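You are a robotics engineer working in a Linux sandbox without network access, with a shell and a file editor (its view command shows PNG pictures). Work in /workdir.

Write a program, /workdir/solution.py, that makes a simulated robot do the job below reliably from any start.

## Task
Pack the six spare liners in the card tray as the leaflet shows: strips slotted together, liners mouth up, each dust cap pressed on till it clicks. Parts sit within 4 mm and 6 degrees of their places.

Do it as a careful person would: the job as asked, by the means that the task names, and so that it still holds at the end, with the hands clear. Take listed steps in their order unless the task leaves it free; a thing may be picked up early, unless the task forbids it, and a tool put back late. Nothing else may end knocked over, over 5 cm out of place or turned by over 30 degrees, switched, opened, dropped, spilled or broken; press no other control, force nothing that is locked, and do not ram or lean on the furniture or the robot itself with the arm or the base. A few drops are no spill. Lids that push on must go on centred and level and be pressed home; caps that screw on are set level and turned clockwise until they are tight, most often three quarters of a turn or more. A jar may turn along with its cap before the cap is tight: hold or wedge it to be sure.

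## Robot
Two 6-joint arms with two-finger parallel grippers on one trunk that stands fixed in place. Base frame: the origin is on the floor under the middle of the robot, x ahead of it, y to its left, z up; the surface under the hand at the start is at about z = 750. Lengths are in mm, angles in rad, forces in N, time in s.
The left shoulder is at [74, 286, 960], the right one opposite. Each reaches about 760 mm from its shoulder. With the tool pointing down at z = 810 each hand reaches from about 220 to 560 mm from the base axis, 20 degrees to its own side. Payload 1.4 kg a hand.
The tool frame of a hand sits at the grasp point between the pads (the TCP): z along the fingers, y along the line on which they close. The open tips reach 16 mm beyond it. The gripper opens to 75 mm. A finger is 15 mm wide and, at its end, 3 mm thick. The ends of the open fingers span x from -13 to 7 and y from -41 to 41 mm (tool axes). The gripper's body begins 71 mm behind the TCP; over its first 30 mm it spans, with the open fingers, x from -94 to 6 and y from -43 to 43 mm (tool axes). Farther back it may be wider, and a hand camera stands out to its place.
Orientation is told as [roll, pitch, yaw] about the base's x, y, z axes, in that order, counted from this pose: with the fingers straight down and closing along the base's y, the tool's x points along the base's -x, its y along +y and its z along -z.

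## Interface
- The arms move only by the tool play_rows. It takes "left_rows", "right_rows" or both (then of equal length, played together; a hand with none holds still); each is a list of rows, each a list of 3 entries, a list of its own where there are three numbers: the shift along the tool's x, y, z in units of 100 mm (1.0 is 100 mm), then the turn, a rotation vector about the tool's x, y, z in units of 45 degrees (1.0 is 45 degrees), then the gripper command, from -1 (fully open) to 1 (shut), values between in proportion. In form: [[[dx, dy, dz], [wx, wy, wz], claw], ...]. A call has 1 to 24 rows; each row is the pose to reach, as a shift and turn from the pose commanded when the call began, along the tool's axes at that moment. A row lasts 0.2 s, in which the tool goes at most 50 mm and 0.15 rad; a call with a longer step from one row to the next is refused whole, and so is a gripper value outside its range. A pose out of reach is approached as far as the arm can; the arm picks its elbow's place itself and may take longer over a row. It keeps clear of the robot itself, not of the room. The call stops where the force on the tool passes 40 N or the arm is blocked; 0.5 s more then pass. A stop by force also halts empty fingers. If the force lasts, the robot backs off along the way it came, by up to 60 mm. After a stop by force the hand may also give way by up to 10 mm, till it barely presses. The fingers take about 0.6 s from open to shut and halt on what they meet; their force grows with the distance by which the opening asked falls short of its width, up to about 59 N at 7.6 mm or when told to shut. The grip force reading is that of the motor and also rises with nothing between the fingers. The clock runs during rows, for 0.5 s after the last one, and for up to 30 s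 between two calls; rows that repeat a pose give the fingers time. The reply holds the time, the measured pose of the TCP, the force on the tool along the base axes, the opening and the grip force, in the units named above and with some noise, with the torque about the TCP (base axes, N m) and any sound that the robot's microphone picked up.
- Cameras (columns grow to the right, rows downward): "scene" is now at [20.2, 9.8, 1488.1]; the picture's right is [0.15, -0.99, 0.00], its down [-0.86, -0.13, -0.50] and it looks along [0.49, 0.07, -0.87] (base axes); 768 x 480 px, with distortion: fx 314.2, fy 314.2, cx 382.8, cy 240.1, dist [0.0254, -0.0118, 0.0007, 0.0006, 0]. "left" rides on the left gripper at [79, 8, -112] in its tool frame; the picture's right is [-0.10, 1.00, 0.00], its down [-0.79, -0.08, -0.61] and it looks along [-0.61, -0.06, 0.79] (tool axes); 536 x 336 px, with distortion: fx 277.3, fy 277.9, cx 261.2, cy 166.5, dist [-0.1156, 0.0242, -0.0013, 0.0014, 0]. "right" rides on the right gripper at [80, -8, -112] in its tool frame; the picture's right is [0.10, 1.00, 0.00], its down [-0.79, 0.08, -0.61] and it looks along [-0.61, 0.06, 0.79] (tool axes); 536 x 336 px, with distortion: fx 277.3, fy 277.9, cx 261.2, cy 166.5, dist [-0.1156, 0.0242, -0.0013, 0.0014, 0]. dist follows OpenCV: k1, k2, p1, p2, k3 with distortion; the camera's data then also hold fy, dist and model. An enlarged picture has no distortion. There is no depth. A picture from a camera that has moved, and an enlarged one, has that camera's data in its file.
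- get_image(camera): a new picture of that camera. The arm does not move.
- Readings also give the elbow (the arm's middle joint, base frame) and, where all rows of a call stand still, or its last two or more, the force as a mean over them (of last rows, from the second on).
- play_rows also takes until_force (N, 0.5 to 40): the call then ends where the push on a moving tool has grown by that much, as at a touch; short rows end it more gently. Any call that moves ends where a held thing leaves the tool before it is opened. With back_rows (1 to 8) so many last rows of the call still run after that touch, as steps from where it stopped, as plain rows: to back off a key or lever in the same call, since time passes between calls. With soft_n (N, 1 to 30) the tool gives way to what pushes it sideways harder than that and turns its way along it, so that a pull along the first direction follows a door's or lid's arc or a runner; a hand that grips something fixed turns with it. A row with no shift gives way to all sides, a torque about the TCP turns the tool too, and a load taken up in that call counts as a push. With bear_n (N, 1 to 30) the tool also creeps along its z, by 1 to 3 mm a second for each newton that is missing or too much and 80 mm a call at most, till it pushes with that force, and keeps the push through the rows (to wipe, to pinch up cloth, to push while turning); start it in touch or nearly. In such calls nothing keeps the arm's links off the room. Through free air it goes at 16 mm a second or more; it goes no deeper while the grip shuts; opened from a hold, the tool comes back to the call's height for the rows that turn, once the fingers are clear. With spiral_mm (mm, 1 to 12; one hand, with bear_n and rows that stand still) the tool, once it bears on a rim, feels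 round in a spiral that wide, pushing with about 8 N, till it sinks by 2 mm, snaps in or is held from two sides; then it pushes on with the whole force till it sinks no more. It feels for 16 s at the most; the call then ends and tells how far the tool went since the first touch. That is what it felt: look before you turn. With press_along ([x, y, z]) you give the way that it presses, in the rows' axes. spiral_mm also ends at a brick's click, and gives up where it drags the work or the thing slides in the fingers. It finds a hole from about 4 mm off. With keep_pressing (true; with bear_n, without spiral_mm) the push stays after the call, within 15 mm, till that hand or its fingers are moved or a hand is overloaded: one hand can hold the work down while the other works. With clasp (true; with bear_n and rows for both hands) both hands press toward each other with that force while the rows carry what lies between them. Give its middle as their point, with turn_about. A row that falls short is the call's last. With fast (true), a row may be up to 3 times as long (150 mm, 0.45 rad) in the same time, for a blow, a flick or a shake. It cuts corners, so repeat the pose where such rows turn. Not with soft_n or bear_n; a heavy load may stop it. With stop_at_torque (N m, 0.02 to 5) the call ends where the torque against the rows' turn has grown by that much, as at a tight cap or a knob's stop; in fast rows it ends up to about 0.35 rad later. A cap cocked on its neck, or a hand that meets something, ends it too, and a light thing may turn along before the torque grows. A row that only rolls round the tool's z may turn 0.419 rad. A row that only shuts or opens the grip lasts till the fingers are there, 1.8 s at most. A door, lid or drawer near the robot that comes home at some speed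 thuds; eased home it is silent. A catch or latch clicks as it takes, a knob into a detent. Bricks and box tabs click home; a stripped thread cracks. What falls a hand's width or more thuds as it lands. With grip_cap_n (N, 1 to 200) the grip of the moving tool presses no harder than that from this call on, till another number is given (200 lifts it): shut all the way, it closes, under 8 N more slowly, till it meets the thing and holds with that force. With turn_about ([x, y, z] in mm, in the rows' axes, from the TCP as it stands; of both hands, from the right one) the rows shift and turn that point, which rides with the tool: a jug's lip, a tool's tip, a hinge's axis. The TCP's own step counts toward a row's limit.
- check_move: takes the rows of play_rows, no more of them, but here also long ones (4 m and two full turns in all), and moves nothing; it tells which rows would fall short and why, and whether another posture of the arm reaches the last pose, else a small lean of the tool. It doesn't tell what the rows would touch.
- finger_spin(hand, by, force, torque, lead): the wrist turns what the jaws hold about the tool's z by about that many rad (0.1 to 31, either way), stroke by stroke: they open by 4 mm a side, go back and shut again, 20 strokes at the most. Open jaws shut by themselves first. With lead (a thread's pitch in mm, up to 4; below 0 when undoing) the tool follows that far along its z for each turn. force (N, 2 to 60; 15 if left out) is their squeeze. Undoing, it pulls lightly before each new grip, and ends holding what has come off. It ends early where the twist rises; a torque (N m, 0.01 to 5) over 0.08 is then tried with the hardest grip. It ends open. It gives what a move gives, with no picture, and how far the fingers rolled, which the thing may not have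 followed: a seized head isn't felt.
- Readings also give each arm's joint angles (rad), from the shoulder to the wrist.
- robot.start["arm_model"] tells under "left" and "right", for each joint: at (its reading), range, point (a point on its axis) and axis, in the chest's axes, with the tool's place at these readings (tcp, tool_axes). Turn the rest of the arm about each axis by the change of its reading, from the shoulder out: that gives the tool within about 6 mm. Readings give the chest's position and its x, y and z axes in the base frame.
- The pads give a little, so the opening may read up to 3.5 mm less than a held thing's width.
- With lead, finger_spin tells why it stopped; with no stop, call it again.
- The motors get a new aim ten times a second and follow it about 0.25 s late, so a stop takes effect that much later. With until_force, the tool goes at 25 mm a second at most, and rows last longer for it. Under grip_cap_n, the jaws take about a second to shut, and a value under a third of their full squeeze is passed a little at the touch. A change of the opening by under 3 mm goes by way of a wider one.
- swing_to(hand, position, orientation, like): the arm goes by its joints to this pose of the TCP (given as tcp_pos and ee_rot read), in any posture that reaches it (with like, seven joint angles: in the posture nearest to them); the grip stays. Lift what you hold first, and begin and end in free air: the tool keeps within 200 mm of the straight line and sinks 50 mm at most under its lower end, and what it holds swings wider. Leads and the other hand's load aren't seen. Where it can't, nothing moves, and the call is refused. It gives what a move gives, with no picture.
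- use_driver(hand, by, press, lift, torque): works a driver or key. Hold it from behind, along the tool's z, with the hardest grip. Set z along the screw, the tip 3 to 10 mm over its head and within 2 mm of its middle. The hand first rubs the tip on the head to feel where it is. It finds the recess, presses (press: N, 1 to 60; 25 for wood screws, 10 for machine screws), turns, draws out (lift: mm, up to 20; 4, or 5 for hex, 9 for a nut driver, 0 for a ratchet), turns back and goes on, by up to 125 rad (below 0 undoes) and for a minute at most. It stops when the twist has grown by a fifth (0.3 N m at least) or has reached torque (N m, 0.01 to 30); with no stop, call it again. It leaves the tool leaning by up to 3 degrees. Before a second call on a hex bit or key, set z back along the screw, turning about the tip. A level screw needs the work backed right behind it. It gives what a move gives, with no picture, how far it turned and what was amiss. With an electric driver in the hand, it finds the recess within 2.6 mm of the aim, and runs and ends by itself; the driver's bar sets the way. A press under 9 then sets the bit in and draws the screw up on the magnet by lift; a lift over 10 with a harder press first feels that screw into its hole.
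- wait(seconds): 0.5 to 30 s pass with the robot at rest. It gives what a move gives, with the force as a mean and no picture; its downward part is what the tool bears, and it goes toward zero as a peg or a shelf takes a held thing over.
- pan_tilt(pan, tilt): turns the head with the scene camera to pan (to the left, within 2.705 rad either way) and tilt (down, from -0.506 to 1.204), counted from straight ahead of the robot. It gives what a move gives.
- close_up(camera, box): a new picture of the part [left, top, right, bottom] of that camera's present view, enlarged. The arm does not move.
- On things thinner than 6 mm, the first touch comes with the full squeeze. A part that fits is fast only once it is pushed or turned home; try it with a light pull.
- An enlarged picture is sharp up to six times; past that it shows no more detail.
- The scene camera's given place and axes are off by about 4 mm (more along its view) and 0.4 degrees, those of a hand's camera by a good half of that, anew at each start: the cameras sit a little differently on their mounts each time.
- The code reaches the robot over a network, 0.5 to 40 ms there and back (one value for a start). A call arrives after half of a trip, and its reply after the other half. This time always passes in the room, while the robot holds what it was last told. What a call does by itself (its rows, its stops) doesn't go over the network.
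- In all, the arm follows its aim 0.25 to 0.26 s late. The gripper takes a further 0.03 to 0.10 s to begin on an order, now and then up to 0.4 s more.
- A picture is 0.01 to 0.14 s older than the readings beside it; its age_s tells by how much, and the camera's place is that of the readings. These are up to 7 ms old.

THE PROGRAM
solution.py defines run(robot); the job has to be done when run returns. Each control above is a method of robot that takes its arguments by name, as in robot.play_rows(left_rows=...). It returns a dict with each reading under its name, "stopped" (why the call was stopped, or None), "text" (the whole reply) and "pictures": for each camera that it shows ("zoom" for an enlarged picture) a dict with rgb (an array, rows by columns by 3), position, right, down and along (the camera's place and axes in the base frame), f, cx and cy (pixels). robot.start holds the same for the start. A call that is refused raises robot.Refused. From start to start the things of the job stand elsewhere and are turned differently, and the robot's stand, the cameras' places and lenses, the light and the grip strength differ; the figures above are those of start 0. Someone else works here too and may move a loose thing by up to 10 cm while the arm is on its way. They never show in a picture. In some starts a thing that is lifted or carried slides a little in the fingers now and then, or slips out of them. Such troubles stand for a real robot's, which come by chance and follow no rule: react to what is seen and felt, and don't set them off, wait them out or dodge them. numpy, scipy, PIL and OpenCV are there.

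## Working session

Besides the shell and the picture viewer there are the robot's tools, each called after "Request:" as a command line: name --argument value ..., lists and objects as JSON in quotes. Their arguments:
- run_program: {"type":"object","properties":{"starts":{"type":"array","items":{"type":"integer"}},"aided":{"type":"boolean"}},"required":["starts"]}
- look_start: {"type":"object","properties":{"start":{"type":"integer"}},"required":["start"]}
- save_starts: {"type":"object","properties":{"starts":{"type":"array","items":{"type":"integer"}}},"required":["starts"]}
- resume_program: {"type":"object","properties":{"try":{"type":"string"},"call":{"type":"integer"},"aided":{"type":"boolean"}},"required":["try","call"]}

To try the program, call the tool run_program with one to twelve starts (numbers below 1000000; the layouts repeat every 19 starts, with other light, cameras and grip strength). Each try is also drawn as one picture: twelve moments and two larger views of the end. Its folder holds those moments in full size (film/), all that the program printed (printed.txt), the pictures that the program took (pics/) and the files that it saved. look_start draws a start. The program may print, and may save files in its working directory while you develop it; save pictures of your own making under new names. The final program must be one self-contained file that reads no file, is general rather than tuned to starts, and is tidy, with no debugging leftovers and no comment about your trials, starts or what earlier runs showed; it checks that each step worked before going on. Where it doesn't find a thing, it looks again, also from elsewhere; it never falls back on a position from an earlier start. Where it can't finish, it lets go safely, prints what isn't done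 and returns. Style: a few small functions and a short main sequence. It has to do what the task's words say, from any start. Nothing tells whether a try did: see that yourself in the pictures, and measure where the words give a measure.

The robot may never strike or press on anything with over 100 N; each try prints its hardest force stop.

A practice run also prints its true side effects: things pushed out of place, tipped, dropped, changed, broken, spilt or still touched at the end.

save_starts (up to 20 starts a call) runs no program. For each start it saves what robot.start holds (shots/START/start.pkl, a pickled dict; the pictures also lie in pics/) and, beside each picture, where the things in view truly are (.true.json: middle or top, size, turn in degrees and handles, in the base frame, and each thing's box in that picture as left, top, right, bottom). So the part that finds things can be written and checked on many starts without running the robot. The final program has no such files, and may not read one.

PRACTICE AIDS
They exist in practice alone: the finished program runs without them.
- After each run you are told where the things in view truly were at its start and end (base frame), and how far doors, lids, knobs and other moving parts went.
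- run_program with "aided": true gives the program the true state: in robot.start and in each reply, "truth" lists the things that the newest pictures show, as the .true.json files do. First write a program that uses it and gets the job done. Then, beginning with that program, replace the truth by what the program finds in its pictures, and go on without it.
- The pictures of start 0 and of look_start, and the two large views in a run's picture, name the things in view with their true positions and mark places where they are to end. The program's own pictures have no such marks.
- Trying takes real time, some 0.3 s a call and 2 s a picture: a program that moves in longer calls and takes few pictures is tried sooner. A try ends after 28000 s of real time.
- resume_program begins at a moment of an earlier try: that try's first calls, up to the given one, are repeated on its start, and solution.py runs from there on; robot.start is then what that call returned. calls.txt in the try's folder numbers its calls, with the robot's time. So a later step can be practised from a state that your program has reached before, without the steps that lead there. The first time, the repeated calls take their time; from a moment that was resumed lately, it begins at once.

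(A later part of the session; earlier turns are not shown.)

```bash
cd /workdir && cat src/h_handling.py src/i_strips.py src/j_main.py
```

```text
# ---------------------------------------------------------------- picking up and letting go

def take_hold(cell, plan):
    """Goes to a thing, looks at it once more and shuts the fingers on it. Returns how far the hand was off its aim."""
    arm, thing, way = plan.arm, plan.thing, HANDLING[plan.thing.kind]
    arm.opening = OPEN
    cell.travel(arm, arm.reach(thing.pose @ plan.closing @ shift(0, 0, -way.back)))
    grasp = cell.see(arm, thing) @ plan.closing
    arm.opening = way.opening
    arm.line_to(grasp @ shift(0, 0, -0.7 * way.back))
    arm.line_to(grasp @ shift(0, 0, -0.4 * way.back), 8)
    arm.line_to(grasp @ shift(0, 0, -7), 6)
    arm.line_to(grasp, 3)
    arm.settle(grasp, 2.0, 3)
    miss = nudge(as_step(inverse(grasp) @ arm.pose) * [1, 0, 1, 0, 1, 0])
    arm.grip(0, 200 if np.allclose(plan.closing, plan.holding, atol=0.1) else 6)
    note("gripped", arm.width, as_step(inverse(grasp) @ arm.pose)[:3])
    if not way.width * 0.85 - 2 < arm.width < way.width + 9:
        raise Trouble(f"the fingers did not close on the {thing.kind}")
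    return miss


def pick_up(cell, plan):
    arm, way = plan.arm, HANDLING[plan.thing.kind]
    arm.held = Thing(plan.thing.kind, inverse(plan.holding @ take_hold(cell, plan)))
    cell.loose.remove(plan.thing)
    lifted = shift(0, 0, way.lift + 5) @ arm.pose
    for _ in range(3):
        arm.line_to(lifted, 5, touching=True)
        note("lifted", arm.width, origin(arm.pose - lifted), arm.force)
        if origin(lifted - arm.pose)[2] < 9:
            break
    arm.grip(0)
    if not still_holds(arm):
        raise Trouble(f"the {plan.thing.kind} slipped out of the fingers")


def still_holds(arm):
    return arm.held is not None and arm.width > HANDLING[arm.held.kind].width * 0.85 - 2


def seen_grip(arm, view):
    """The tool's pose in the frame of the liner or cap that it holds, as its camera sees it."""
    load = arm.load
    across = np.outer(*[inverse(arm.held.pose)[:3, 1]] * 2)
    slides = spread(1, 1, 1, 0.3, 0.3, 0) + np.kron(np.diag([9, 0]), np.eye(3) - across) + np.kron(np.diag([0, (4 * DEG) ** 2]), across)
    fit = Fit(view, load, transfer(slides, shift(0, 0, 0.6 * PROFILES[load.kind][-1, 0])))
    note("held", view, fit, load)
    if not still_holds(arm) or fit.support < 0.5:
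        raise Trouble(f"the {load.kind} does not sit in the fingers as it did")
    return inverse(fit.pose) @ view.tool


def let_go(arm, opening, back):
    """Takes the strain out of the arm, opens the fingers and draws them back."""
    arm.held = None
    arm.press(0 * Z, 0)
    arm.grip(opening)
    arm.line_to(arm.pose @ shift(0, 0, -back), 9)


def lower(arm, place, heights):
    """Lowers what the hand holds straight onto a place, and makes sure at each height that it has followed."""
    seen_grip(arm, arm.look(arm.load.hull(8)))
    goal = place @ inverse(arm.held.pose)
    arm.line_to(shift(0, 0, heights[0]) @ goal, 8)
    arm.settle(shift(0, 0, heights[0]) @ goal, 2.0)
    for height in heights[1:]:
        arm.line_to(shift(0, 0, height) @ goal, 6 if height > 0 else 3, touching=True)
        note("down", height, origin(arm.pose - goal), arm.force)
        if origin(arm.pose - goal)[2] > max(height, 0) + 10:
            raise Trouble(f"the {arm.held.kind} does not go down to its place")


def set_down(cell, arm, place):
    """Sets what the hand holds on the bench."""
    kind, way = arm.held.kind, HANDLING[arm.held.kind]
    cell.travel(arm, arm.reach(shift(0, 0, 40) @ place @ inverse(arm.held.pose)))
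    lower(arm, place, (12, -4))
    arm.press(origin(arm.held.pose), 2)
    cell.loose.append(Thing(kind, place))
    let_go(arm, way.opening, way.back)


def drag_tray(cell, plan):
    arm, way = plan.arm, HANDLING["tray"]
    take_hold(cell, plan)
    grip = inverse(cell.tray.pose) @ arm.pose
    try:
        for stride in (7, 3):
            arm.line_to(plan.place @ grip, stride, touching=True)
    finally:
        cell.tray.pose = levelled(arm.pose @ inverse(grip), BENCH)
    let_go(arm, way.release, way.back)
    cell.see_tray(arm)


def slide_cap(cell, plan):
    arm, cap = plan.arm, plan.thing
    arm.opening = 0
    cell.travel(arm, arm.reach(cap.pose @ plan.closing @ shift(0, 0, -HANDLING["cap"].back)))
    touch, move = cell.see(arm, cap) @ plan.closing, origin(plan.place - cap.pose)
    arm.line_to(shift(14 * Z) @ touch, 7)
    arm.settle(shift(12 * Z) @ touch, 3)
    arm.line_to(shift(-6 * Z) @ touch, 3, touching=True)
    note("touch", origin(arm.pose - touch), arm.force)
    arm.line_to(shift(move + 8 * unit(move) - 6 * Z) @ touch, 5, touching=True)
    note("slid", origin(arm.pose - touch), arm.force)
    cap.pose = plan.place
    arm.line_to(shift(20 * Z) @ arm.pose @ shift(0, 0, -20), 7, touching=True)


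# ---------------------------------------------------------------- the liners and their caps

def put_liner(cell, arm, seat):
    cell.travel(arm, arm.reach(cell.tray.pose @ shift(0, 0, HANDLING["liner"].drop) @ seat @ inverse(arm.held.pose)))
    cell.track_tray()
    lower(arm, cell.tray.pose @ seat, (STRIP_HEIGHT + 7, 42, 8, -5))


def see_lip(cell, arm, seat):
    """Holds the cap a little beyond its liner, so that the hand's camera sees both. Returns the cap's place and the grip."""
    place = cell.tray.pose @ seat
    tool = place @ inverse(arm.held.pose)
    beyond = unit(origin(place - tool @ arm.mount) * [1, 1, 0])
    cell.travel(arm, arm.reach(shift(14 * beyond + 44 * Z) @ tool))
    view = arm.look(np.vstack([arm.load.hull(6), Thing("cap", place).hull(12)]))
    liner = Thing("liner", place @ shift(0, 0, CAP_DEPTH - LINER_HEIGHT))
    fit = widening_fit(view, liner, arm.doubt(view, liner.pose) + spread(4, 4, 1.5, 0.5, 0.5, 0), [arm.load], lip_outline)
    note("lip", view, fit, liner, [arm.load])
    if fit.support < 0.6 or fit.count < 25:
        raise Trouble("a liner's lip is not in sight")
    return shift(carry(fit.pose, LINER_HEIGHT * Z) - carry(liner.pose, LINER_HEIGHT * Z)) @ place, seen_grip(arm, view)


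def cap_at(grip, offset, height, slant):
    """The tool's pose in the frame of a cap's place, when the cap is off along the tool's x, above the lip and slanted."""
    ahead = unit(grip[:3, 0] * [1, 1, 0])
    return shift(offset * ahead + (CAP_DEPTH + height) * Z) @ turn(np.cross(Z, ahead), slant * DEG) @ grip


def put_cap(cell, arm, seat):
    """Draws one side of the cap's rim against the lip, which centres it, then levels the cap and presses till it clicks."""
    arm.clicked = False
    for _ in range(4):
        place, grip = see_lip(cell, arm, seat)
        arm.line_to(place @ cap_at(grip, 4, 12, 10), 8)
        arm.settle(place @ cap_at(grip, 4, 7, 10), 1.3)
        for stage, stride in (((4, -1.5, 10), 2), ((-4, -3, 10), 1), ((0, -4, 0), 4), ((0, -CAP_DEPTH, 0), 2)):
            arm.line_to(place @ cap_at(grip, *stage), stride, touching=True)
            note("stage", stage, origin(inverse(place) @ arm.load.pose), arm.clicked)
        for force in (5, 10):
            if arm.clicked or origin(arm.load.pose - place)[2] < 6:
                arm.press(origin(arm.held.pose), force)
                note("press", force, origin(inverse(place) @ arm.load.pose), arm.clicked)
            if arm.clicked:
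                return
        arm.line_to(place @ cap_at(grip, 0, 22, 0), 6, touching=True)
    raise Trouble("a cap does not click on")


# ---------------------------------------------------------------- the strips

RIM = TRAY_HEIGHT - CARD       # how far a strip sinks from the tray's rim to its floor


def show_strip(cell, arm, place):
    """Holds the strip above the tray with its face to the head."""
    yaw, rise = grid(np.arange(-80, 81, 10) * DEG, (95, 130))
    poses = cell.tray.pose @ place @ shift(0, 0, rise) @ turn(Z, yaw)
    joints = arm.joints_for(poses @ inverse(arm.held.pose), 0.04)
    scores = np.where(clearance(arm, joints, cell.things(), arm.width, arm.held) > 12, -0.15 * np.abs(yaw) - rise / 500, -np.inf)
    for i in np.flatnonzero(scores > -np.inf):
        eye = carry(inverse(poses[i]), cell.head.eye)
        rays = unit(carry(poses[i], strip_outline(arm.held.kind, eye)[:, :3]) - cell.head.eye)
        centres, radii = arm_spheres(arm, joints[i], arm.width)
        free = (length(np.cross(rays[:, None], centres - cell.head.eye)) > radii + 7).all(1)
        scores[i] += free.mean() + 2 * min(abs(unit(eye)[1]), 0.35)
    if scores.max() == -np.inf:
        raise Trouble("there is no room to look at the strip")
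    cell.travel(arm, joints[scores.argmax()])


def inspect_strip(cell, arm):
    """Learns how the strip sits in the fingers by way of the tray, which both the head and the hand see. False if it can't."""
    tray_near, strip = cell.see_tray(arm), arm.load
    view = cell.head_look(np.vstack([strip.hull(15), cell.tray.hull(10)]))
    tray_far = widening_fit(view, cell.tray, spread(3, 3, 1, 0.3, 0.3, 1), cell.things(but=cell.tray) + [strip])
    expected = Thing(strip.kind, tray_far.pose @ inverse(tray_near) @ strip.pose)
    slides = transfer(spread(4, 0.7, 4, 0.5, 4, 0.4), shift(origin(inverse(arm.held.pose))))
    strip_far = widening_fit(view, expected, slides, cell.things())
    note("far strip", view, strip_far, expected, cell.things())
    seen = min(tray_far.support, strip_far.support) > 0.6 and strip_far.count > 25
    if seen:
        arm.held.pose = arm.held.pose @ nudge(as_step(inverse(expected.pose) @ strip_far.pose) * [1, 0, 1, 0, 1, 0])
    return seen


def strip_at(half, ahead, near_height, far_height):
    """A strip's pose over its grooves, from the heights of its near corner (at +x) and its far one."""
    return shift(ahead, 0, (near_height + far_height) / 2) @ turn(Y, (far_height - near_height) / (2 * half))


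def find_grooves(cell, arm, place):
    """Rubs first one bottom corner and then the other over the rim, until each sinks into its groove."""
    half = STRIP_LENGTH[arm.held.kind] / 2 - 3
    corners, grip = np.array([X, -X]) * half, inverse(arm.held.pose)
    rim, end = cell.see_tray(arm) @ place @ shift(0, 0, RIM), 0
    for attempt in range(7):
        if end == 0:
            ahead = (0.5, -1, 2)[attempt % 3]
            arm.line_to(rim @ strip_at(half, ahead, 9, 19) @ grip, 6, touching=True)
            arm.settle(rim @ strip_at(half, ahead, 6, 16) @ grip, 1.3)
            arm.line_to(rim @ strip_at(half, ahead, 0, 10) @ grip, 2, touching=True)
        point, pivot = carry(arm.held.pose, corners[[end, 1 - end]])
        arm.rub(point, pivot, rim[:3, 1] * (7 + attempt) * (-1) ** attempt, 4)
        note("rubbed", *(carry(inverse(rim) @ arm.load.pose, corners) - corners).T)
        rim = cell.see_tray(arm) @ place @ shift(0, 0, RIM)
        arm.line_to(rim @ (strip_at(half, 1, -16, -12) if end else strip_at(half, 3, -12, 0)) @ grip, 2, touching=True)
        inside = carry(inverse(rim) @ arm.load.pose, corners)[:, 2] < (-8, -5.5)
        note("ends", attempt, end, *(carry(inverse(rim) @ arm.load.pose, corners) - corners).T)
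        if inside.all():
            return
        if end and inside[0]:
            arm.line_to(rim @ strip_at(half, 3, -12, 0) @ grip, 2, touching=True)
        end = int(inside[0])
    raise Trouble(f"the {arm.held.kind} does not find its grooves")


def strip_height(arm, place):
    """How far the held strip's higher end is above a place."""
    return carry(inverse(place) @ arm.load.pose, np.array([X, -X]) * STRIP_LENGTH[arm.held.kind] / 2)[:, 2].max()


def sink_strip(cell, arm, seat):
    """Lowers the strip along its grooves. Where it seems to lag it may have slid in the fingers, so the head looks."""
    for height in (22, 5, -5, -6, -8):
        place = cell.see_tray(arm) @ seat
        arm.line_to(place @ shift(0, 0, height) @ inverse(arm.held.pose), 4, touching=True)
        note("down", height, strip_height(arm, place), arm.force)
        if strip_height(arm, place) > height + 9:
            inspect_strip(cell, arm)
        if height < 0 and strip_height(arm, place) < 4.5:
            return
        if strip_height(arm, place) > height + 18:
            break
    raise Trouble(f"the {arm.held.kind} does not go down to the floor")


def put_strip(cell, arm, seat):
    if carry(inverse(arm.held.pose), X)[0] < origin(inverse(arm.held.pose))[0]:
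        seat, arm.held.pose = seat @ BOTH_WAYS[1], arm.held.pose @ BOTH_WAYS[1]
    show_strip(cell, arm, seat)
    if not inspect_strip(cell, arm):
        raise Trouble("the head does not see the strip over the tray")
    cell.travel(arm, arm.reach(cell.tray.pose @ seat @ shift(0, 0, 85) @ inverse(arm.held.pose)))
    find_grooves(cell, arm, seat)
    sink_strip(cell, arm, seat)


# ---------------------------------------------------------------- the job

PUT = {"long strip": put_strip, "short strip": put_strip, "liner": put_liner, "cap": put_cap}


def fetch(cell, choose):
    """Picks up the thing of the chosen carry; a fallen liner is first studied and the choice made anew."""
    plan = choose(None)
    if plan.arm and plan.thing is not plan.arm.held and tilt(plan.thing.pose) > 10 * DEG:
        cell.study(plan.arm, plan.thing)
        plan = choose(plan.thing)
    if not plan.arm:
        raise Trouble("no arm can carry the next part")
    note("PLAN", plan)
    if plan.thing is not plan.arm.held:
        pick_up(cell, plan)
    return plan


def clear_tray(cell):
    """Stands up elsewhere any liner that leans on the tray."""
    for liner in cell.parts("liner"):
        if liner not in cell.loose or (tilt(liner.pose) > 10 * DEG and cell.tray.distance(liner.hull(0)).min() < 15):
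            plan = fetch(cell, lambda _: staged_carry(cell, liner, cell.tray.pose @ CELLS[0], cell.things(but=liner)))
            set_down(cell, plan.arm, plan.place)


def draw_tray_near(cell):
    plan = drag_for_strips(cell)
    note("PLAN", plan)
    if plan.arm:
        drag_tray(cell, plan)


def put_tray_back(cell):
    """Slides the tray back to about where it stood, if it is far off."""
    step = as_step(inverse(cell.tray_home) @ cell.tray.pose)
    excess = max(length(step[:3]) / 28, abs(step[5]) / (16 * DEG))
    if excess > 1 and not any(arm.held for arm in cell.arms):
        goals = between(cell.tray_home, cell.tray.pose, np.array([0.3, 0.8]) / excess)
        plan = cheapest(plan_drag(cell, goal) for goal in goals[:1])
        note("PLAN", plan)
        if plan.arm:
            drag_tray(cell, plan)


def free_a_cap(cell):
    """Where all caps that are left are hard to grip, draws one out into the open."""
    caps = cell.parts("cap")
    if caps[0] in cell.loose and min(pick_cost(cell, cap, cell.things(but=cap)) for cap in caps) > 1.2:
        plan = cheapest(plan_slide(cell, cap) for cap in caps)
        note("PLAN", plan)
        if plan.arm:
            slide_cap(cell, plan)


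def pack(cell, kind):
    """Fills the seats of one kind of part, those far from the working arm first."""
    while cell.free_seats(kind):
        base = cell.arms[kind != "liner"].base
        seat = max(cell.free_seats(kind), key=lambda seat: length(origin(cell.tray.pose @ seat) - base))
        if not cell.parts(kind):
            raise Trouble(f"no further {kind} is in sight")
        if kind == "liner":
            put_tray_back(cell)
        if kind == "cap":
            free_a_cap(cell)
        tray = cell.tray.pose
        plan = fetch(cell, lambda thing: choose_carry(cell, [thing] if thing else cell.parts(kind), tray @ seat))
        if length(origin(plan.place - tray @ seat)) > 1:
            set_down(cell, plan.arm, plan.place)
            continue
        PUT[kind](cell, plan.arm, inverse(tray) @ plan.place)
        cell.packed.append(Thing(kind, seat))
        let_go(plan.arm, HANDLING[kind].release, HANDLING[kind].back)
        note("DONE", cell, kind)


def get_clear(cell, arm):
    """Lifts a hand away from whatever it touches."""
    if not still_holds(arm) and arm.opening < OPEN:
        arm.held = None
        arm.grip(min(arm.width + 12, OPEN))
    for _ in range(5):
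        if clearance(arm, arm.joints, cell.things(), arm.width, arm.held) > 15:
            break
        ways = [Z, Z - unit(origin(arm.pose) - arm.base)] + [-arm.pose[:3, 2]]
        poses = shift(30 * unit(np.array(ways if arm.held else ways[::-1]))) @ arm.pose
        for pose in poses[~np.isnan(arm.joints_for(poses)[:, 0])][:1]:
            arm.line_to(pose, 7, touching=True)


def persist(cell, step, *details):
    """Does a step; after a setback it gets clear, looks anew and takes the step up again, as long as there is progress."""
    setbacks = collections.Counter()
    while True:
        try:
            if setbacks:
                for arm in cell.arms:
                    get_clear(cell, arm)
                cell.track_tray() if any(arm.held for arm in cell.arms) else cell.survey()
            return step(cell, *details)
        except (Trouble, cell.robot.Refused) as setback:
            note("SETBACK", setback)
            setbacks[len(cell.packed)] += 1
            if setbacks[len(cell.packed)] > 5:
                raise
            print(f"Setback: {setback}")


def run(robot):
    cell = Cell(robot)
    try:
        cell.first_survey()
        for arm in cell.arms:
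            persist(cell, Cell.calibrate, arm)
        persist(cell, clear_tray)
        persist(cell, draw_tray_near)
        persist(cell, pack, "long strip")
        persist(cell, pack, "short strip")
        persist(cell, pack, "liner")
        persist(cell, pack, "cap")
        for arm in cell.arms:
            cell.park(arm)
        print("The tray is packed.")
    except (Trouble, robot.Refused) as trouble:
        print(f"Giving up: {trouble}")
```

```bash
cd /workdir && cat harness.py ed.py build.py whole.py sm lg hd.py; cat dev.py show.py; ls; ls runs | tail -12
```

```text
"""dev helpers used inside runs"""
import sys,os,pickle,time,traceback; sys.path.insert(0,'/workdir')
import prog; from prog import *
from dev import draw
np.set_printoptions(precision=1,suppress=True,linewidth=190)
def log(*a):
    with open('log.txt','a') as f: print(*a,file=f)
def st(p):
    s=as_step(p); return np.r_[s[:3],s[3:]/DEG].round(2).tolist()
KIND={'brown card tray':'tray','long card strip':'long strip','short card strip':'short strip','spare glass liner':'liner','yellow dust cap':'cap'}
def truth_things(T):
    return [Thing(KIND[t['name']],shift(t['centre'][0],t['centre'][1],t['foot_top_z'][0])@turn(Z,t['yaw']*DEG)) for t in T if t['name'] in KIND]
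N=[0]; G=dict(calls=0,time=0,truth=[],cell=None,robot=None)
def keep(name,view,things=(),others=(),**k):
    N[0]+=1; os.makedirs('k',exist_ok=True); f=f'k/{N[0]:03d}_{name}'
    im=view.rgb[...,::-1].copy(); im[cv2.morphologyEx(view.blind,cv2.MORPH_GRADIENT,np.ones((2,2),np.uint8))>0]=(255,255,0)
    for t in things: draw(im,view,t,others=[o for o in others if o is not t])
    cv2.imwrite(f+'.jpg',im,[1,90])
    pickle.dump(dict(pic=dict(png=cv2.imencode('.png',view.rgb)[1],f=view.focal[0],cx=view.centre[0],cy=view.centre[1]),pose=view.pose,blind=np.packbits(view.blind),tool=getattr(view,'tool',None),joints=getattr(view,'joints',None),things=things,others=others,truth=G['truth'],**k),open(f+'.pkl','wb'))
    return f
def fmt(x):
    if isinstance(x,np.ndarray): return str((x.round(1)+0.).tolist()).replace(',','')
    if isinstance(x,(float,np.floating)): return f'{x:.2f}'
    return str(x)
MID={'tray':27,'long strip':33,'short strip':33,'liner':62.5,'cap':7.5}
def versus(kind,pose):
    T=[t for t in G['truth'] if KIND.get(t['name'])==kind]
    if not T: return ''
    p=carry(pose,MID[kind]*Z); t=min(T,key=lambda t:length(t['centre']-p)); return f"err{fmt(p-t['centre'])} tilt {tilt(pose)/DEG:.0f}/{t['tilt']}"
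def note(tag,*a):
    if tag=='stock':
        v,c=a; n=keep(tag,v,[t for t in c.things() if t.kind in OUTLINES]); log(f'  [{n[2:]}] missing',[c.missing(k) for k in SEATS])
    elif tag=='study':
        for v in a[0]: n=keep(tag,v,[Thing('liner',a[1])])
        log(f'  [{n[2:]}]',fmt(a[2]),versus('liner',a[1]))
    elif tag in('up','fixture'): pass
    elif tag=='PLAN':
        p=a[0]; log('PLAN',f"#{G['calls']} t{G['time']:.0f}",*((p.arm.side,p.thing.kind,fmt(p.cost),fmt(origin(p.thing.pose).round()),f'tilt{tilt(p.thing.pose)/DEG:.0f}','->',fmt(origin(p.place).round()),'pitch',fmt(np.arccos(-.9999*np.array([(p.thing.pose@p.closing)[2,2],(p.place@(p.closing if p.holding is None else p.holding))[2,2]]))/DEG)) if p.arm else ()))
    elif tag=='DONE': log('DONE',a[1],versus(a[1],a[0].contents[-1].pose)); save_state(a[0])
    elif tag=='SETBACK': log('SETBACK',f"#{G['calls']} t{G['time']:.0f}",a[0],'@',' '.join(f.name for f in traceback.extract_tb(a[0].__traceback__)[2:]))
    elif a and isinstance(a[0],View):
        v,f,t=a[:3]; o=a[3] if len(a)>3 else ()
        n=keep(tag.replace(' ','_'),v,[Thing(t.kind,f.pose)],o,prior=t.pose)
        log(f'  [{n[2:]}]',fmt(np.array(st(inverse(t.pose)@f.pose))),f'{f.support:.2f} {f.count}',versus(t.kind,f.pose))
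    else: log(tag,*map(fmt,a))
prog.note=note
def save_state(cell):
    robot=cell.robot; os.makedirs('s',exist_ok=True)
    for o in [cell]+cell.arms: o.robot=None
    pickle.dump((cell,N[0]),open(f"s/{G['calls']}.pkl",'wb'))
    for o in [cell]+cell.arms: o.robot=robot
    log('STATE',G['calls'],G['time'])
def load_state(f,robot):
    cell,N[0]=pickle.load(open(f,'rb')); G['calls']=int(os.path.basename(f)[:-4])
    for o in [cell]+cell.arms: o.robot=robot
    return cell
class Spy:
    """Counts calls and keeps the newest truth and any unusual reply text."""
    def __init__(s,robot): s.r=robot; s.start=robot.start; s.Refused=robot.Refused
    def __getattr__(s,name):
        def call(**k):
            G['calls']+=1; r=getattr(s.r,name)(**k); G['time']=r.get('time',G['time'])
            if r.get('truth') and r.get('pictures'): G['truth']=r['truth']
            if name=='play_rows':
                side='left' if 'left_rows' in k else 'right'
                with open('plays.pkl','ab') as f: pickle.dump(dict(n=G['calls'],side=side,t=r['time'],p=r[side+'_tcp_pos'],F=r[side+'_force'],w=r[side+'_gripper_width'],stopped=r['stopped'],text=extra(r)),f)
                if extra(r): log('   !',G['calls'],extra(r))
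            return r
        return call
def extra(r):
    return ' | '.join(l for l in r['text'].split('\n') if l and not any(l.startswith(k) for k in ('stops so far','time:','left_','right_','chest ','head pan','left joints','right joints')))[:300]
def whole(robot):
    try: prog.run(Spy(robot))
    except Exception: log(traceback.format_exc())
    log('END',G['calls'],G['time'],round(time.process_time()))
import glob,subprocess
def sub(old,new,count=1):
    hits=[f for f in sorted(glob.glob('/workdir/src/*.py')) if old in open(f).read()]
    n=sum(open(f).read().count(old) for f in hits)
    assert n==count,(n,old)
    for f in hits: s=open(f).read(); open(f,'w').write(s.replace(old,new))
def define(head,new):
    """replaces the function or method that begins with head"""
    hits=[f for f in sorted(glob.glob('/workdir/src/*.py')) if head in open(f).read()]; assert len(hits)==1,(hits,head)
    L=open(hits[0]).read().split('\n'); I=[i for i,l in enumerate(L) if l.strip().startswith(head)]; assert len(I)==1,head; i=I[0]; ind=len(L[i])-len(L[i].lstrip()); j=i+1
    while j<len(L) and (not L[j].strip() or len(L[j])-len(L[j].lstrip())>ind): j+=1
    k=j
    while not L[k-1].strip(): k-=1
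    L[i:k if new else j]=new.strip('\n').split('\n') if new else []; open(hits[0],'w').write('\n'.join(L).rstrip('\n')+'\n')
def build(): subprocess.run('python3 build.py && python3 -c "import harness"',shell=True,check=True,cwd='/workdir')
import glob
s=''.join(open(f).read() for f in sorted(glob.glob('/workdir/src/*.py')))
open('/workdir/prog.py','w').write(s)
import sys; sys.path.insert(0,'/workdir')
from harness import *
def run(robot): whole(robot)
#!/bin/bash
grep -E 'PLAN|SETBACK|END|Error|   ! [0-9]* [^h]|thud|crack' runs/$1/log.txt | sed -e 's/PLAN //' -e 's/ t[0-9]* / /' -e 's/ 7[0-9][0-9]\.0\]/]/g' -e 's/pitch //' | ./lg ${2:-120} | head -60
#!/bin/bash
sed -e 's/tilt0 ->/->/' -e 's/\.0\b//g' -e 's/np.float64//g' | cut -c1-${1:-125}
from dev import *
# usage: hd.py dir first last : prints plays
for p in plays(sys.argv[1]):
    if int(sys.argv[2])<=p['n']<=int(sys.argv[3]): print(p['n'],p['side'][0],p['t'],p['p'],p['F'],p['w'],p['text'].replace('stops so far: 1, the hardest at 40 N','')[:50])
import sys,glob,json,pickle,time; sys.path.insert(0,'/workdir')
import prog; from prog import *; from mont import mont
np.set_printoptions(precision=1,suppress=True,linewidth=190)
def pic(f):
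    p=json.load(open(f[:-4]+'.json')); p['rgb']=cv2.imread(f)[...,::-1].copy(); return p
def survey_data(s):
    d=glob.glob(f'/workdir/runs/00[45]_start{s}')[0]
    t=[pic(f) for f in sorted(glob.glob(d+'/pics/*zoom.png'))[:6]]
    return View(mosaic(t),camera_pose(t[0])),pickle.load(open(d+'/truth.pkl','rb'))
def draw(im,view,thing,col=(255,0,255),others=(),outline=None,k=1):
    e=visible_outline(view,thing,others,outline)
    if len(e):
        for u in view.project(carry(thing.pose,e[:,:3])): cv2.circle(im,tuple(((np.clip(u,-999,9999)+.5)*k*16-8).astype(int)),12,col,-1,cv2.LINE_AA,4)
def rect(v,o,ex,ey,w,h,s,gain=1.3):
    A,B=np.meshgrid(np.arange(-w*s,w*s)/s,np.arange(-h*s,h*s)/s)
    im=np.clip(sample(v.rgb,v.project(np.array(o)+A[...,None]*np.array(ex)+B[...,None]*np.array(ey)))[...,::-1]*float(gain),0,255).astype(np.uint8).copy()
    for x in range(-w//10*10,w,10):
        for y in range(-h//10*10,h,10): cv2.circle(im,(int((x+w)*s),int((y+h)*s)),4 if x==y==0 else 2 if x%50==0 and y%50==0 else 0,(255,0,255),-1)
    return im
SURV=(2,4,5,7,9,10,11,12,14,15,17,18)
def plays(d):
    out=[]
    with open(d+'/plays.pkl','rb') as f:
        while True:
            try: out.append(pickle.load(f))
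            except EOFError: return out
def kept(f):
    d=pickle.load(open(f,'rb')); d['pic'].setdefault('rgb',cv2.imdecode(d['pic']['png'],1) if 'png' in d['pic'] else 0); v=View(d['pic'],d['pose']); v.blind=np.unpackbits(d['blind'])[:v.blind.size].reshape(v.blind.shape); v.tool,v.joints=d['tool'],d['joints']; return v,d
from layouts import layout
def surveys():
    for f in sorted(glob.glob('/workdir/runs/*/survey.pkl')):
        m,p,_=pickle.load(open(f,'rb')); yield int(f.split('start')[1].split('/')[0]),View(m,p)
    for s in (10,11,12,14,15,17,18): yield s,survey_data(s)[0]
"""show.py out cols scale pkl... : redraws kept fits enlarged"""
from dev import *
out,cols,k=sys.argv[1],int(sys.argv[2]),float(sys.argv[3]); ims=[]
for f in sys.argv[4:]:
    v,d=kept(f); s=k*768/v.rgb.shape[1]; im=cv2.resize(v.rgb[...,::-1],None,fx=s,fy=s,interpolation=cv2.INTER_CUBIC if s>1 else cv2.INTER_AREA)
    for t in d['things']: draw(im,v,t,others=[o for o in d['others'] if o.kind!='trunk'],k=s,outline=lip_outline if '_lip' in f else None)
    cv2.putText(im,f.split('start')[1][:-4],(4,14),0,.45,(255,255,255),1); ims.append(im)
h,w=np.max([i.shape[:2] for i in ims],0); M=np.zeros((-(-len(ims)//cols)*h,cols*w,3),np.uint8)
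for i,im in enumerate(ims): M[i//cols*h:,i%cols*w:][:im.shape[0],:im.shape[1]]=im
cv2.imwrite(out,M)
__pycache__
bak
build.py
dev.py
ed.py
exp_strip.py
fit0.py
harness.py
hd.py
kin.py
layouts.py
lg
maps.py
mont.py
pics
plan_test.py
prog.py
runs
shots
show.py
sm
solution.py
src
start0
survey_test.py
t.py
v
vis.py
whole.py
026_start3
027_start13
028_start13
029_start13
030_start0
030_start13
030_start16
030_start3
031_start1
031_start10
031_start14
031_start4
```

```bash
cd /workdir && cp -r src bak/src_031 && ls runs/031_start4 runs/031_start4/s runs/031_start14/s && ./sm 031_start4 && ./sm 031_start14
```

```text
runs/031_start14/s:
103.pkl
164.pkl
199.pkl
223.pkl
244.pkl
269.pkl
290.pkl
313.pkl
334.pkl
359.pkl
405.pkl
439.pkl
467.pkl
496.pkl

runs/031_start4:
calls.txt
film
film.png
k
log.txt
pics
plays.pkl
printed.txt
s
solution.py

runs/031_start4/s:
158.pkl
199.pkl
246.pkl
285.pkl
309.pkl
331.pkl
355.pkl
376.pkl
400.pkl
442.pkl
499.pkl
534.pkl
562.pkl
586.pkl
#61 left tray 25.33 [518 57] -> [458 57] [0.9 0.9]
SETBACK #67 the tray is not where it was @ drag_tray take_hold see see_tray
#75 t180
#75 right long strip 5.99 [668 -117] -> [431 17] [41.9 35]
SETBACK #129 the long strip does not find its grooves @ put_strip find_grooves
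#131 right long strip 0.00 [22 0 70] tilt162 -> [419 10] [179.2 17.9]
#158 right short strip 1.91 [578 -116] -> [456 13] [35.4 35]
#199 right short strip 4.21 [623 -116] -> [393 8] [41.8 40]
   ! 213 stopped in row 7 (right hand): the force on the tool passed its limit at 40 N (the readings are from after the 
SETBACK #213 the right arm stopped in row 7 (right hand): the force on the tool passed its limit at 40 N (the readings a
#219 right short strip 0.00 [16 0 65] tilt140 -> [394 5] [179.2 40.2]
#246 left tray 0.00 [424 17] -> [511 54] [0.8 0.9]
#263 left liner 0.20 [664 244] -> [576 29] [40 40]
#285 left liner 0.20 [543 362] -> [567 96] [30 30]
#309 left liner 0.95 [728 408] -> [512 23] [55 55]
#331 left liner 0.20 [438 393] -> [503 88] [30 30]
#355 left liner 0.20 [406 223] -> [447 15] [30 30]
#376 left liner 0.20 [401 305] -> [438 79] [30 30]
#400 left cap 0.30 [432 -151] -> [567 97 870] [30 30]
#442 left cap 0.48 [458 -87] -> [576 32 870] [35 35]
#499 left cap 0.15 [530 190] -> [503 88 870] [25 25]
#534 right cap 0.31 [475 -305] -> [511 24 870] [30 30]
#562 right cap 0.21 [553 -243] -> [438 79 870] [25 25]
#586 left cap 2.78 [712 90] -> [674 155] [45 45]
#596 left cap 0.69 [674 155] -> [447 15 870] [35 35]
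SETBACK #599 a cap is not where it was @ fetch pick_up take_hold see
#611 left cap 2.80 [712 90] -> [675 155] [45 45]
#619 left cap 0.70 [675 155] -> [447 15 870] [35 35]
SETBACK #622 a cap is not where it was @ fetch pick_up take_hold see
#634 left cap 2.86 [713 90] -> [675 155] [45 45]
#642 left cap 0.72 [675 155] -> [447 15 870] [35 35]
SETBACK #645 a cap is not where it was @ fetch pick_up take_hold see
#657 left cap 2.86 [713 90] -> [675 155] [45 45]
#665 left cap 0.72 [675 155] -> [447 15 870] [35 35]
SETBACK #668 a cap is not where it was @ fetch pick_up take_hold see
#679 left cap 2.94 [713 90] -> [675 155] [45 45]
#687 left cap 0.74 [675 155] -> [447 15 870] [35 35]
SETBACK #690 a cap is not where it was @ fetch pick_up take_hold see
#701 left cap 2.94 [713 90] -> [675 155] [45 45]
#709 left cap 0.74 [675 155] -> [447 15 870] [35 35]
SETBACK #712 a cap is not where it was @ fetch pick_up take_hold see
END 712 1431.6 139
#62 t149
#62 right long strip 2.33 [612 -119] -> [454 75] [40.5 40]
#103 right short strip 0.99 [522 -119] -> [482 71] [34.8 35]
#164 right short strip 0.97 [567 -119] -> [410 66] [29.8 30]
#199 left liner 0.46 [714 429] -> [500 31] [50 50]
#223 left liner 0.23 [532 220] -> [504 92] [30 30]
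#244 left liner 0.51 [632 544] -> [434 33] [40 40]
#269 left liner 0.24 [440 213] -> [437 98] [30 30]
#290 left liner 0.22 [383 441] -> [368 37] [30 30]
#313 left liner 0.20 [355 314] -> [372 102] [30 30]
#334 left cap 0.02 [329 -89] -> [502 94 870] [15 15]
#359 left cap 0.16 [371 -176] -> [498 29 870] [25 25]
#405 left cap 0.21 [614 135] -> [437 98 870] [25 25]
#439 right cap 0.06 [452 -224] -> [372 102 870] [20 20]
#467 right cap 0.06 [548 -235] -> [433 33 870] [20 20]
#496 right cap 1.50 [741 -127] -> [686 -222] [45 45]
#506 right cap 0.61 [686 -222] -> [368 37 870] [35 35]
SETBACK #509 a cap is not where it was @ fetch pick_up take_hold see
#518 right cap 1.54 [744 -127] -> [679 -165] [45 45]
#527 right cap 0.68 [679 -165] -> [369 37 870] [35 35]
SETBACK #530 a cap is not where it was @ fetch pick_up take_hold see
#539 right cap 1.57 [746 -127] -> [682 -164] [45 45]
#548 right cap 0.72 [682 -164] -> [369 37 870] [40 40]
SETBACK #551 a cap is not where it was @ fetch pick_up take_hold see
#560 right cap 1.57 [747 -127] -> [682 -164] [45 45]
#568 right cap 0.72 [682 -164] -> [369 37 870] [40 40]
SETBACK #571 a cap is not where it was @ fetch pick_up take_hold see
#579 right cap 1.60 [750 -127] -> [685 -164] [45 45]
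#588 right cap 0.72 [685 -164] -> [369 37 870] [40 40]
SETBACK #591 a cap is not where it was @ fetch pick_up take_hold see
#599 right cap 1.66 [752 -127] -> [687 -164] [45 45]
#608 right cap 0.72 [687 -164] -> [369 37 870] [40 40]
SETBACK #611 a cap is not where it was @ fetch pick_up take_hold see
END 611 1230.7 120
```

View /workdir/start0/pics/000_scene.png

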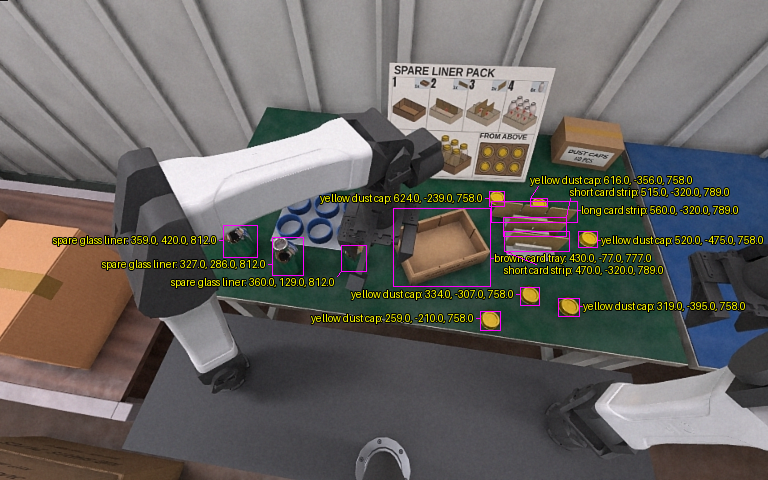

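```bash
cd /workdir && cat maps.py plan_test.py layouts.py | head -90; grep -A14 -m1 '#586' runs/031_start4/log.txt | ./lg; python3 hd.py runs/031_start4 586 597; ls runs/031_start4/k | tail -8
```

```text
from plan_test import *
def draw_cell(cell,label,k=.42,extra=()):
    im=np.full((int(700*k),int(1300*k),3),255,np.uint8); P=lambda p:(np.stack([700-p[...,1],850-p[...,0]],-1)*k).astype(np.int32)
    col={'liner':(90,90,90),'cap':(0,190,230),'tray':(60,110,170),'rack':(220,140,60),'holder':(200,200,200),'leaflet':(190,230,190)}
    for t in cell.things():
        if t.kind not in('trunk','clutter'): cv2.fillConvexPoly(im,cv2.convexHull(P(t.hull(0))),col.get(t.kind,(0,0,160)))
    for c,r in extra:
        for p,q in zip(c,r): cv2.circle(im,tuple(P(p).tolist()),int(q*k),(255,0,255))
    cv2.putText(im,label,(4,16),0,.55,(0,0,0),1); cv2.rectangle(im,(0,0),im.shape[1::-1],(0,0,0)); return im
if __name__=='__main__':
    I=[draw_cell(make(s),str(s),.3) for s in list(range(19))+[0]]
    cv2.imwrite('v/a.png',np.vstack([np.hstack(I[i:i+4]) for i in range(0,20,4)]))
from dev import *
from harness import truth_things
from multiprocessing import Pool
import types
S=[s%19 for s,_ in surveys()][:17]; KN=dict(zip([0,1,2,3,4,5,6,7,8,9,10,11,12,14,15,17,18],pickle.load(open('v/known.pkl','rb'))))
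BEAR={(2,375):-173,(5,630):4,(7,624):-48,(10,550):-75,(10,432):-91,(11,638):2,(12,700):0,(15,301):180,(17,504):88,(18,357):172}
def make(s):
    cell=Cell(types.SimpleNamespace(start=pickle.load(open(f'shots/{s}/start.pkl','rb'))))
    T=[t for t in layout(s) if truth_things([t])]; things=truth_things(T)
    for t,th in zip(T,things):
        if t['tilt']>8: th.pose=resting(*t['centre'][:2],BEAR[s,t['centre'][0]]*DEG,t['tilt']*DEG)
    cell.tray=[t for t in things if t.kind=='tray'][0]; cell.loose=[t for t in things if t is not cell.tray]
    S=sorted([t for t in things if 'strip' in t.kind],key=lambda t:-t.pose[0,3]); cell.holder=Thing('holder',S[1].pose@shift(0,0,-6)); cell.fixed+=[cell.holder]
    for k in KN.get(s,[0,0])[2:4]: k.pose[2,3]=BENCH; cell.fixed.append(k)
    for a in cell.arms: a.joints=a.parked.copy()
    return cell
def pit(T): return round(np.arccos(-T[2,2])/DEG)
def one(s):
    cell=make(s); o=f'{s}:'; t0=time.process_time(); home=cell.tray.pose
    d=drag_for_strips(cell)
    if d.arm: o+=f' DRAG{d.arm.side[0]}{d.cost:.1f}{origin(d.place-home)[:2].astype(int).tolist()}{as_step(inverse(home)@d.place)[5]/DEG:.0f}'; cell.tray.pose=d.place
    for kind in SEATS:
        if kind=='liner' and d.arm:
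            b=plan_drag(cell,between(home,cell.tray.pose,.15)); o+=f' BACK{b.cost:.1f}'; cell.tray.pose=b.place if b.arm else home
        o+=' |'
        for _ in range(12):
            if not cell.free_seats(kind): break
            base=cell.arms[kind!='liner'].base
            seat=max(cell.free_seats(kind),key=lambda s:length(origin(cell.tray.pose@s)-base)); place=cell.tray.pose@seat
            caps=cell.parts('cap')
            if kind=='cap' and min(pick_cost(cell, cap, cell.things(but=cap)) for cap in caps) > 1.2:
                p=cheapest(plan_slide(cell,c) for c in caps); o+=f' SLIDE{p.cost:.1f}'
                if p.arm: o+=f'{p.arm.side[0]}/{pit(p.closing)}{origin(p.place-p.thing.pose)[:2].astype(int).tolist()}'; p.thing.pose=p.place
            p=choose_carry(cell,[t for t in cell.loose if t.kind==kind],place)
            if not p.arm: o+=f' NONE{[origin(t.pose)[:2].round().tolist() for t in cell.loose if t.kind==kind]}'; break
            o+=f' {p.arm.side[0]}{p.cost:.1f}/{pit(p.holding)}'+('f' if tilt(p.thing.pose)>.2 else '')
            if length(origin(p.place-place))<1: cell.loose.remove(p.thing); cell.packed.append(Thing(kind,seat))
            else:
                o+=f'>{"L" if tilt(p.place)>1 else ""}{p.place[0,3]:.0f},{p.place[1,3]:.0f}'; p.thing.pose=p.place
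    return o+f' {time.process_time()-t0:.0f}s'
if __name__=='__main__':
    with Pool(2) as p:
        for r in p.imap(one,[int(a) for a in sys.argv[1:]] or range(19)): print(r,flush=True)
import json,glob,pickle,numpy as np
def layout(s):
    T=[]
    src=[json.load(open(f)) for f in glob.glob(f'/workdir/shots/{s}/pics/*.true.json')]+[pickle.load(open(f,'rb')) for f in glob.glob(f'/workdir/runs/*_start{s}/truth.pkl')]
    for L in src:
        for t in (L if isinstance(L,list) else L.get('things',[])):
            if 'centre' in t and not any(u['name']==t['name'] and np.linalg.norm(np.subtract(u['centre'],t['centre']))<15 for u in T): T.append(t)
    return T
PLAN #586 t1171 left cap 2.78 [712 90 750] -> [674 155 750] pitch [45 45]
  [109_see] [-4.6 1.2 3.1 -0.6 -0.4 0] 0.90 61 err[4.1 4.6 2.6] tilt 1/0
touch [4.5 -2.7 3] [0.1 0.3 3]
slid [-41.6 68.3 -10.6] [4.5 -1.3 -0.6]
PLAN #596 t1200 left cap 0.69 [674 155 750] -> [447 15 870] pitch [35 35]
  [110_see] [1.6 -14.4 2.1 -0.2 -0.2 -0.1] 0.07 5 err[-27.2 54.9 1.6] tilt 0/0
SETBACK #599 t1204 a cap is not where it was @ fetch pick_up take_hold see
  [111_headtray] [-0.3 -0.1 0.6 -0.1 -0.7 0] 0.94 204 err[8.3 3.6 0.6] tilt 1/0
  [112_stock] missing [0, 0, 0, 0]
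PLAN #611 t1219 left cap 2.80 [712 90 750] -> [675 155 750] pitch [45 45]
  [113_see] [-5.1 1.8 3 -0.5 -0.4 0] 0.91 61 err[4 5.8 2.5] tilt 1/0
touch [2.9 -0.1 3.9] [-3 0.6 2]
slid [-41.6 69.9 -10.3] [4.7 -1.3 -1.2]
PLAN #619 t1246 left cap 0.70 [675 155 750] -> [447 15 870] pitch [35 35]
  [114_see] [2.2 -14 2.2 -0.2 -0.2 -0.1] 0.06 4 err[-26.2 54.9 1.7] tilt 0/0
586 r 1170.7 [415.5, 54.4, 927.1] [1.5, 2.7, -0.7] 49.6 
587 r 1175.0 [478.8, -387.4, 1058.7] [-1.5, 1.0, -0.6] 49.6 
588 r 1178.5 [92.1, -591.2, 1145.0] [1.3, -3.0, 2.4] 49.6 
589 l 1182.3 [524.4, 548.6, 1014.1] [-3.8, -2.5, -1.5] 0.0 
590 l 1185.8 [680.9, 154.6, 836.3] [-8.5, 2.1, 0.7] 0.0 
591 l 1187.6 [676.8, 114.1, 816.6] [-4.2, 0.9, 1.3] 0.0 
593 l 1190.1 [695.1, 89.9, 796.2] [2.0, -0.6, -0.2] 0.0 
594 l 1192.7 [699.0, 87.5, 785.4] [0.1, 0.3, 3.0] 0.0 
595 l 1197.4 [654.5, 159.6, 771.2] [4.5, -1.3, -0.6] 0.0 
596 l 1199.7 [642.7, 169.4, 796.2] [3.2, -1.9, -1.7] 0.0 
597 l 1202.8 [634.6, 160.0, 805.0] [-6.4, 2.6, 0.4] 75.1 
127_headtray.jpg
127_headtray.pkl
128_stock.jpg
128_stock.pkl
129_see.jpg
129_see.pkl
130_see.jpg
130_see.pkl
```

```bash
cd /workdir && python3 maps.py
```

```text
(no output)
```

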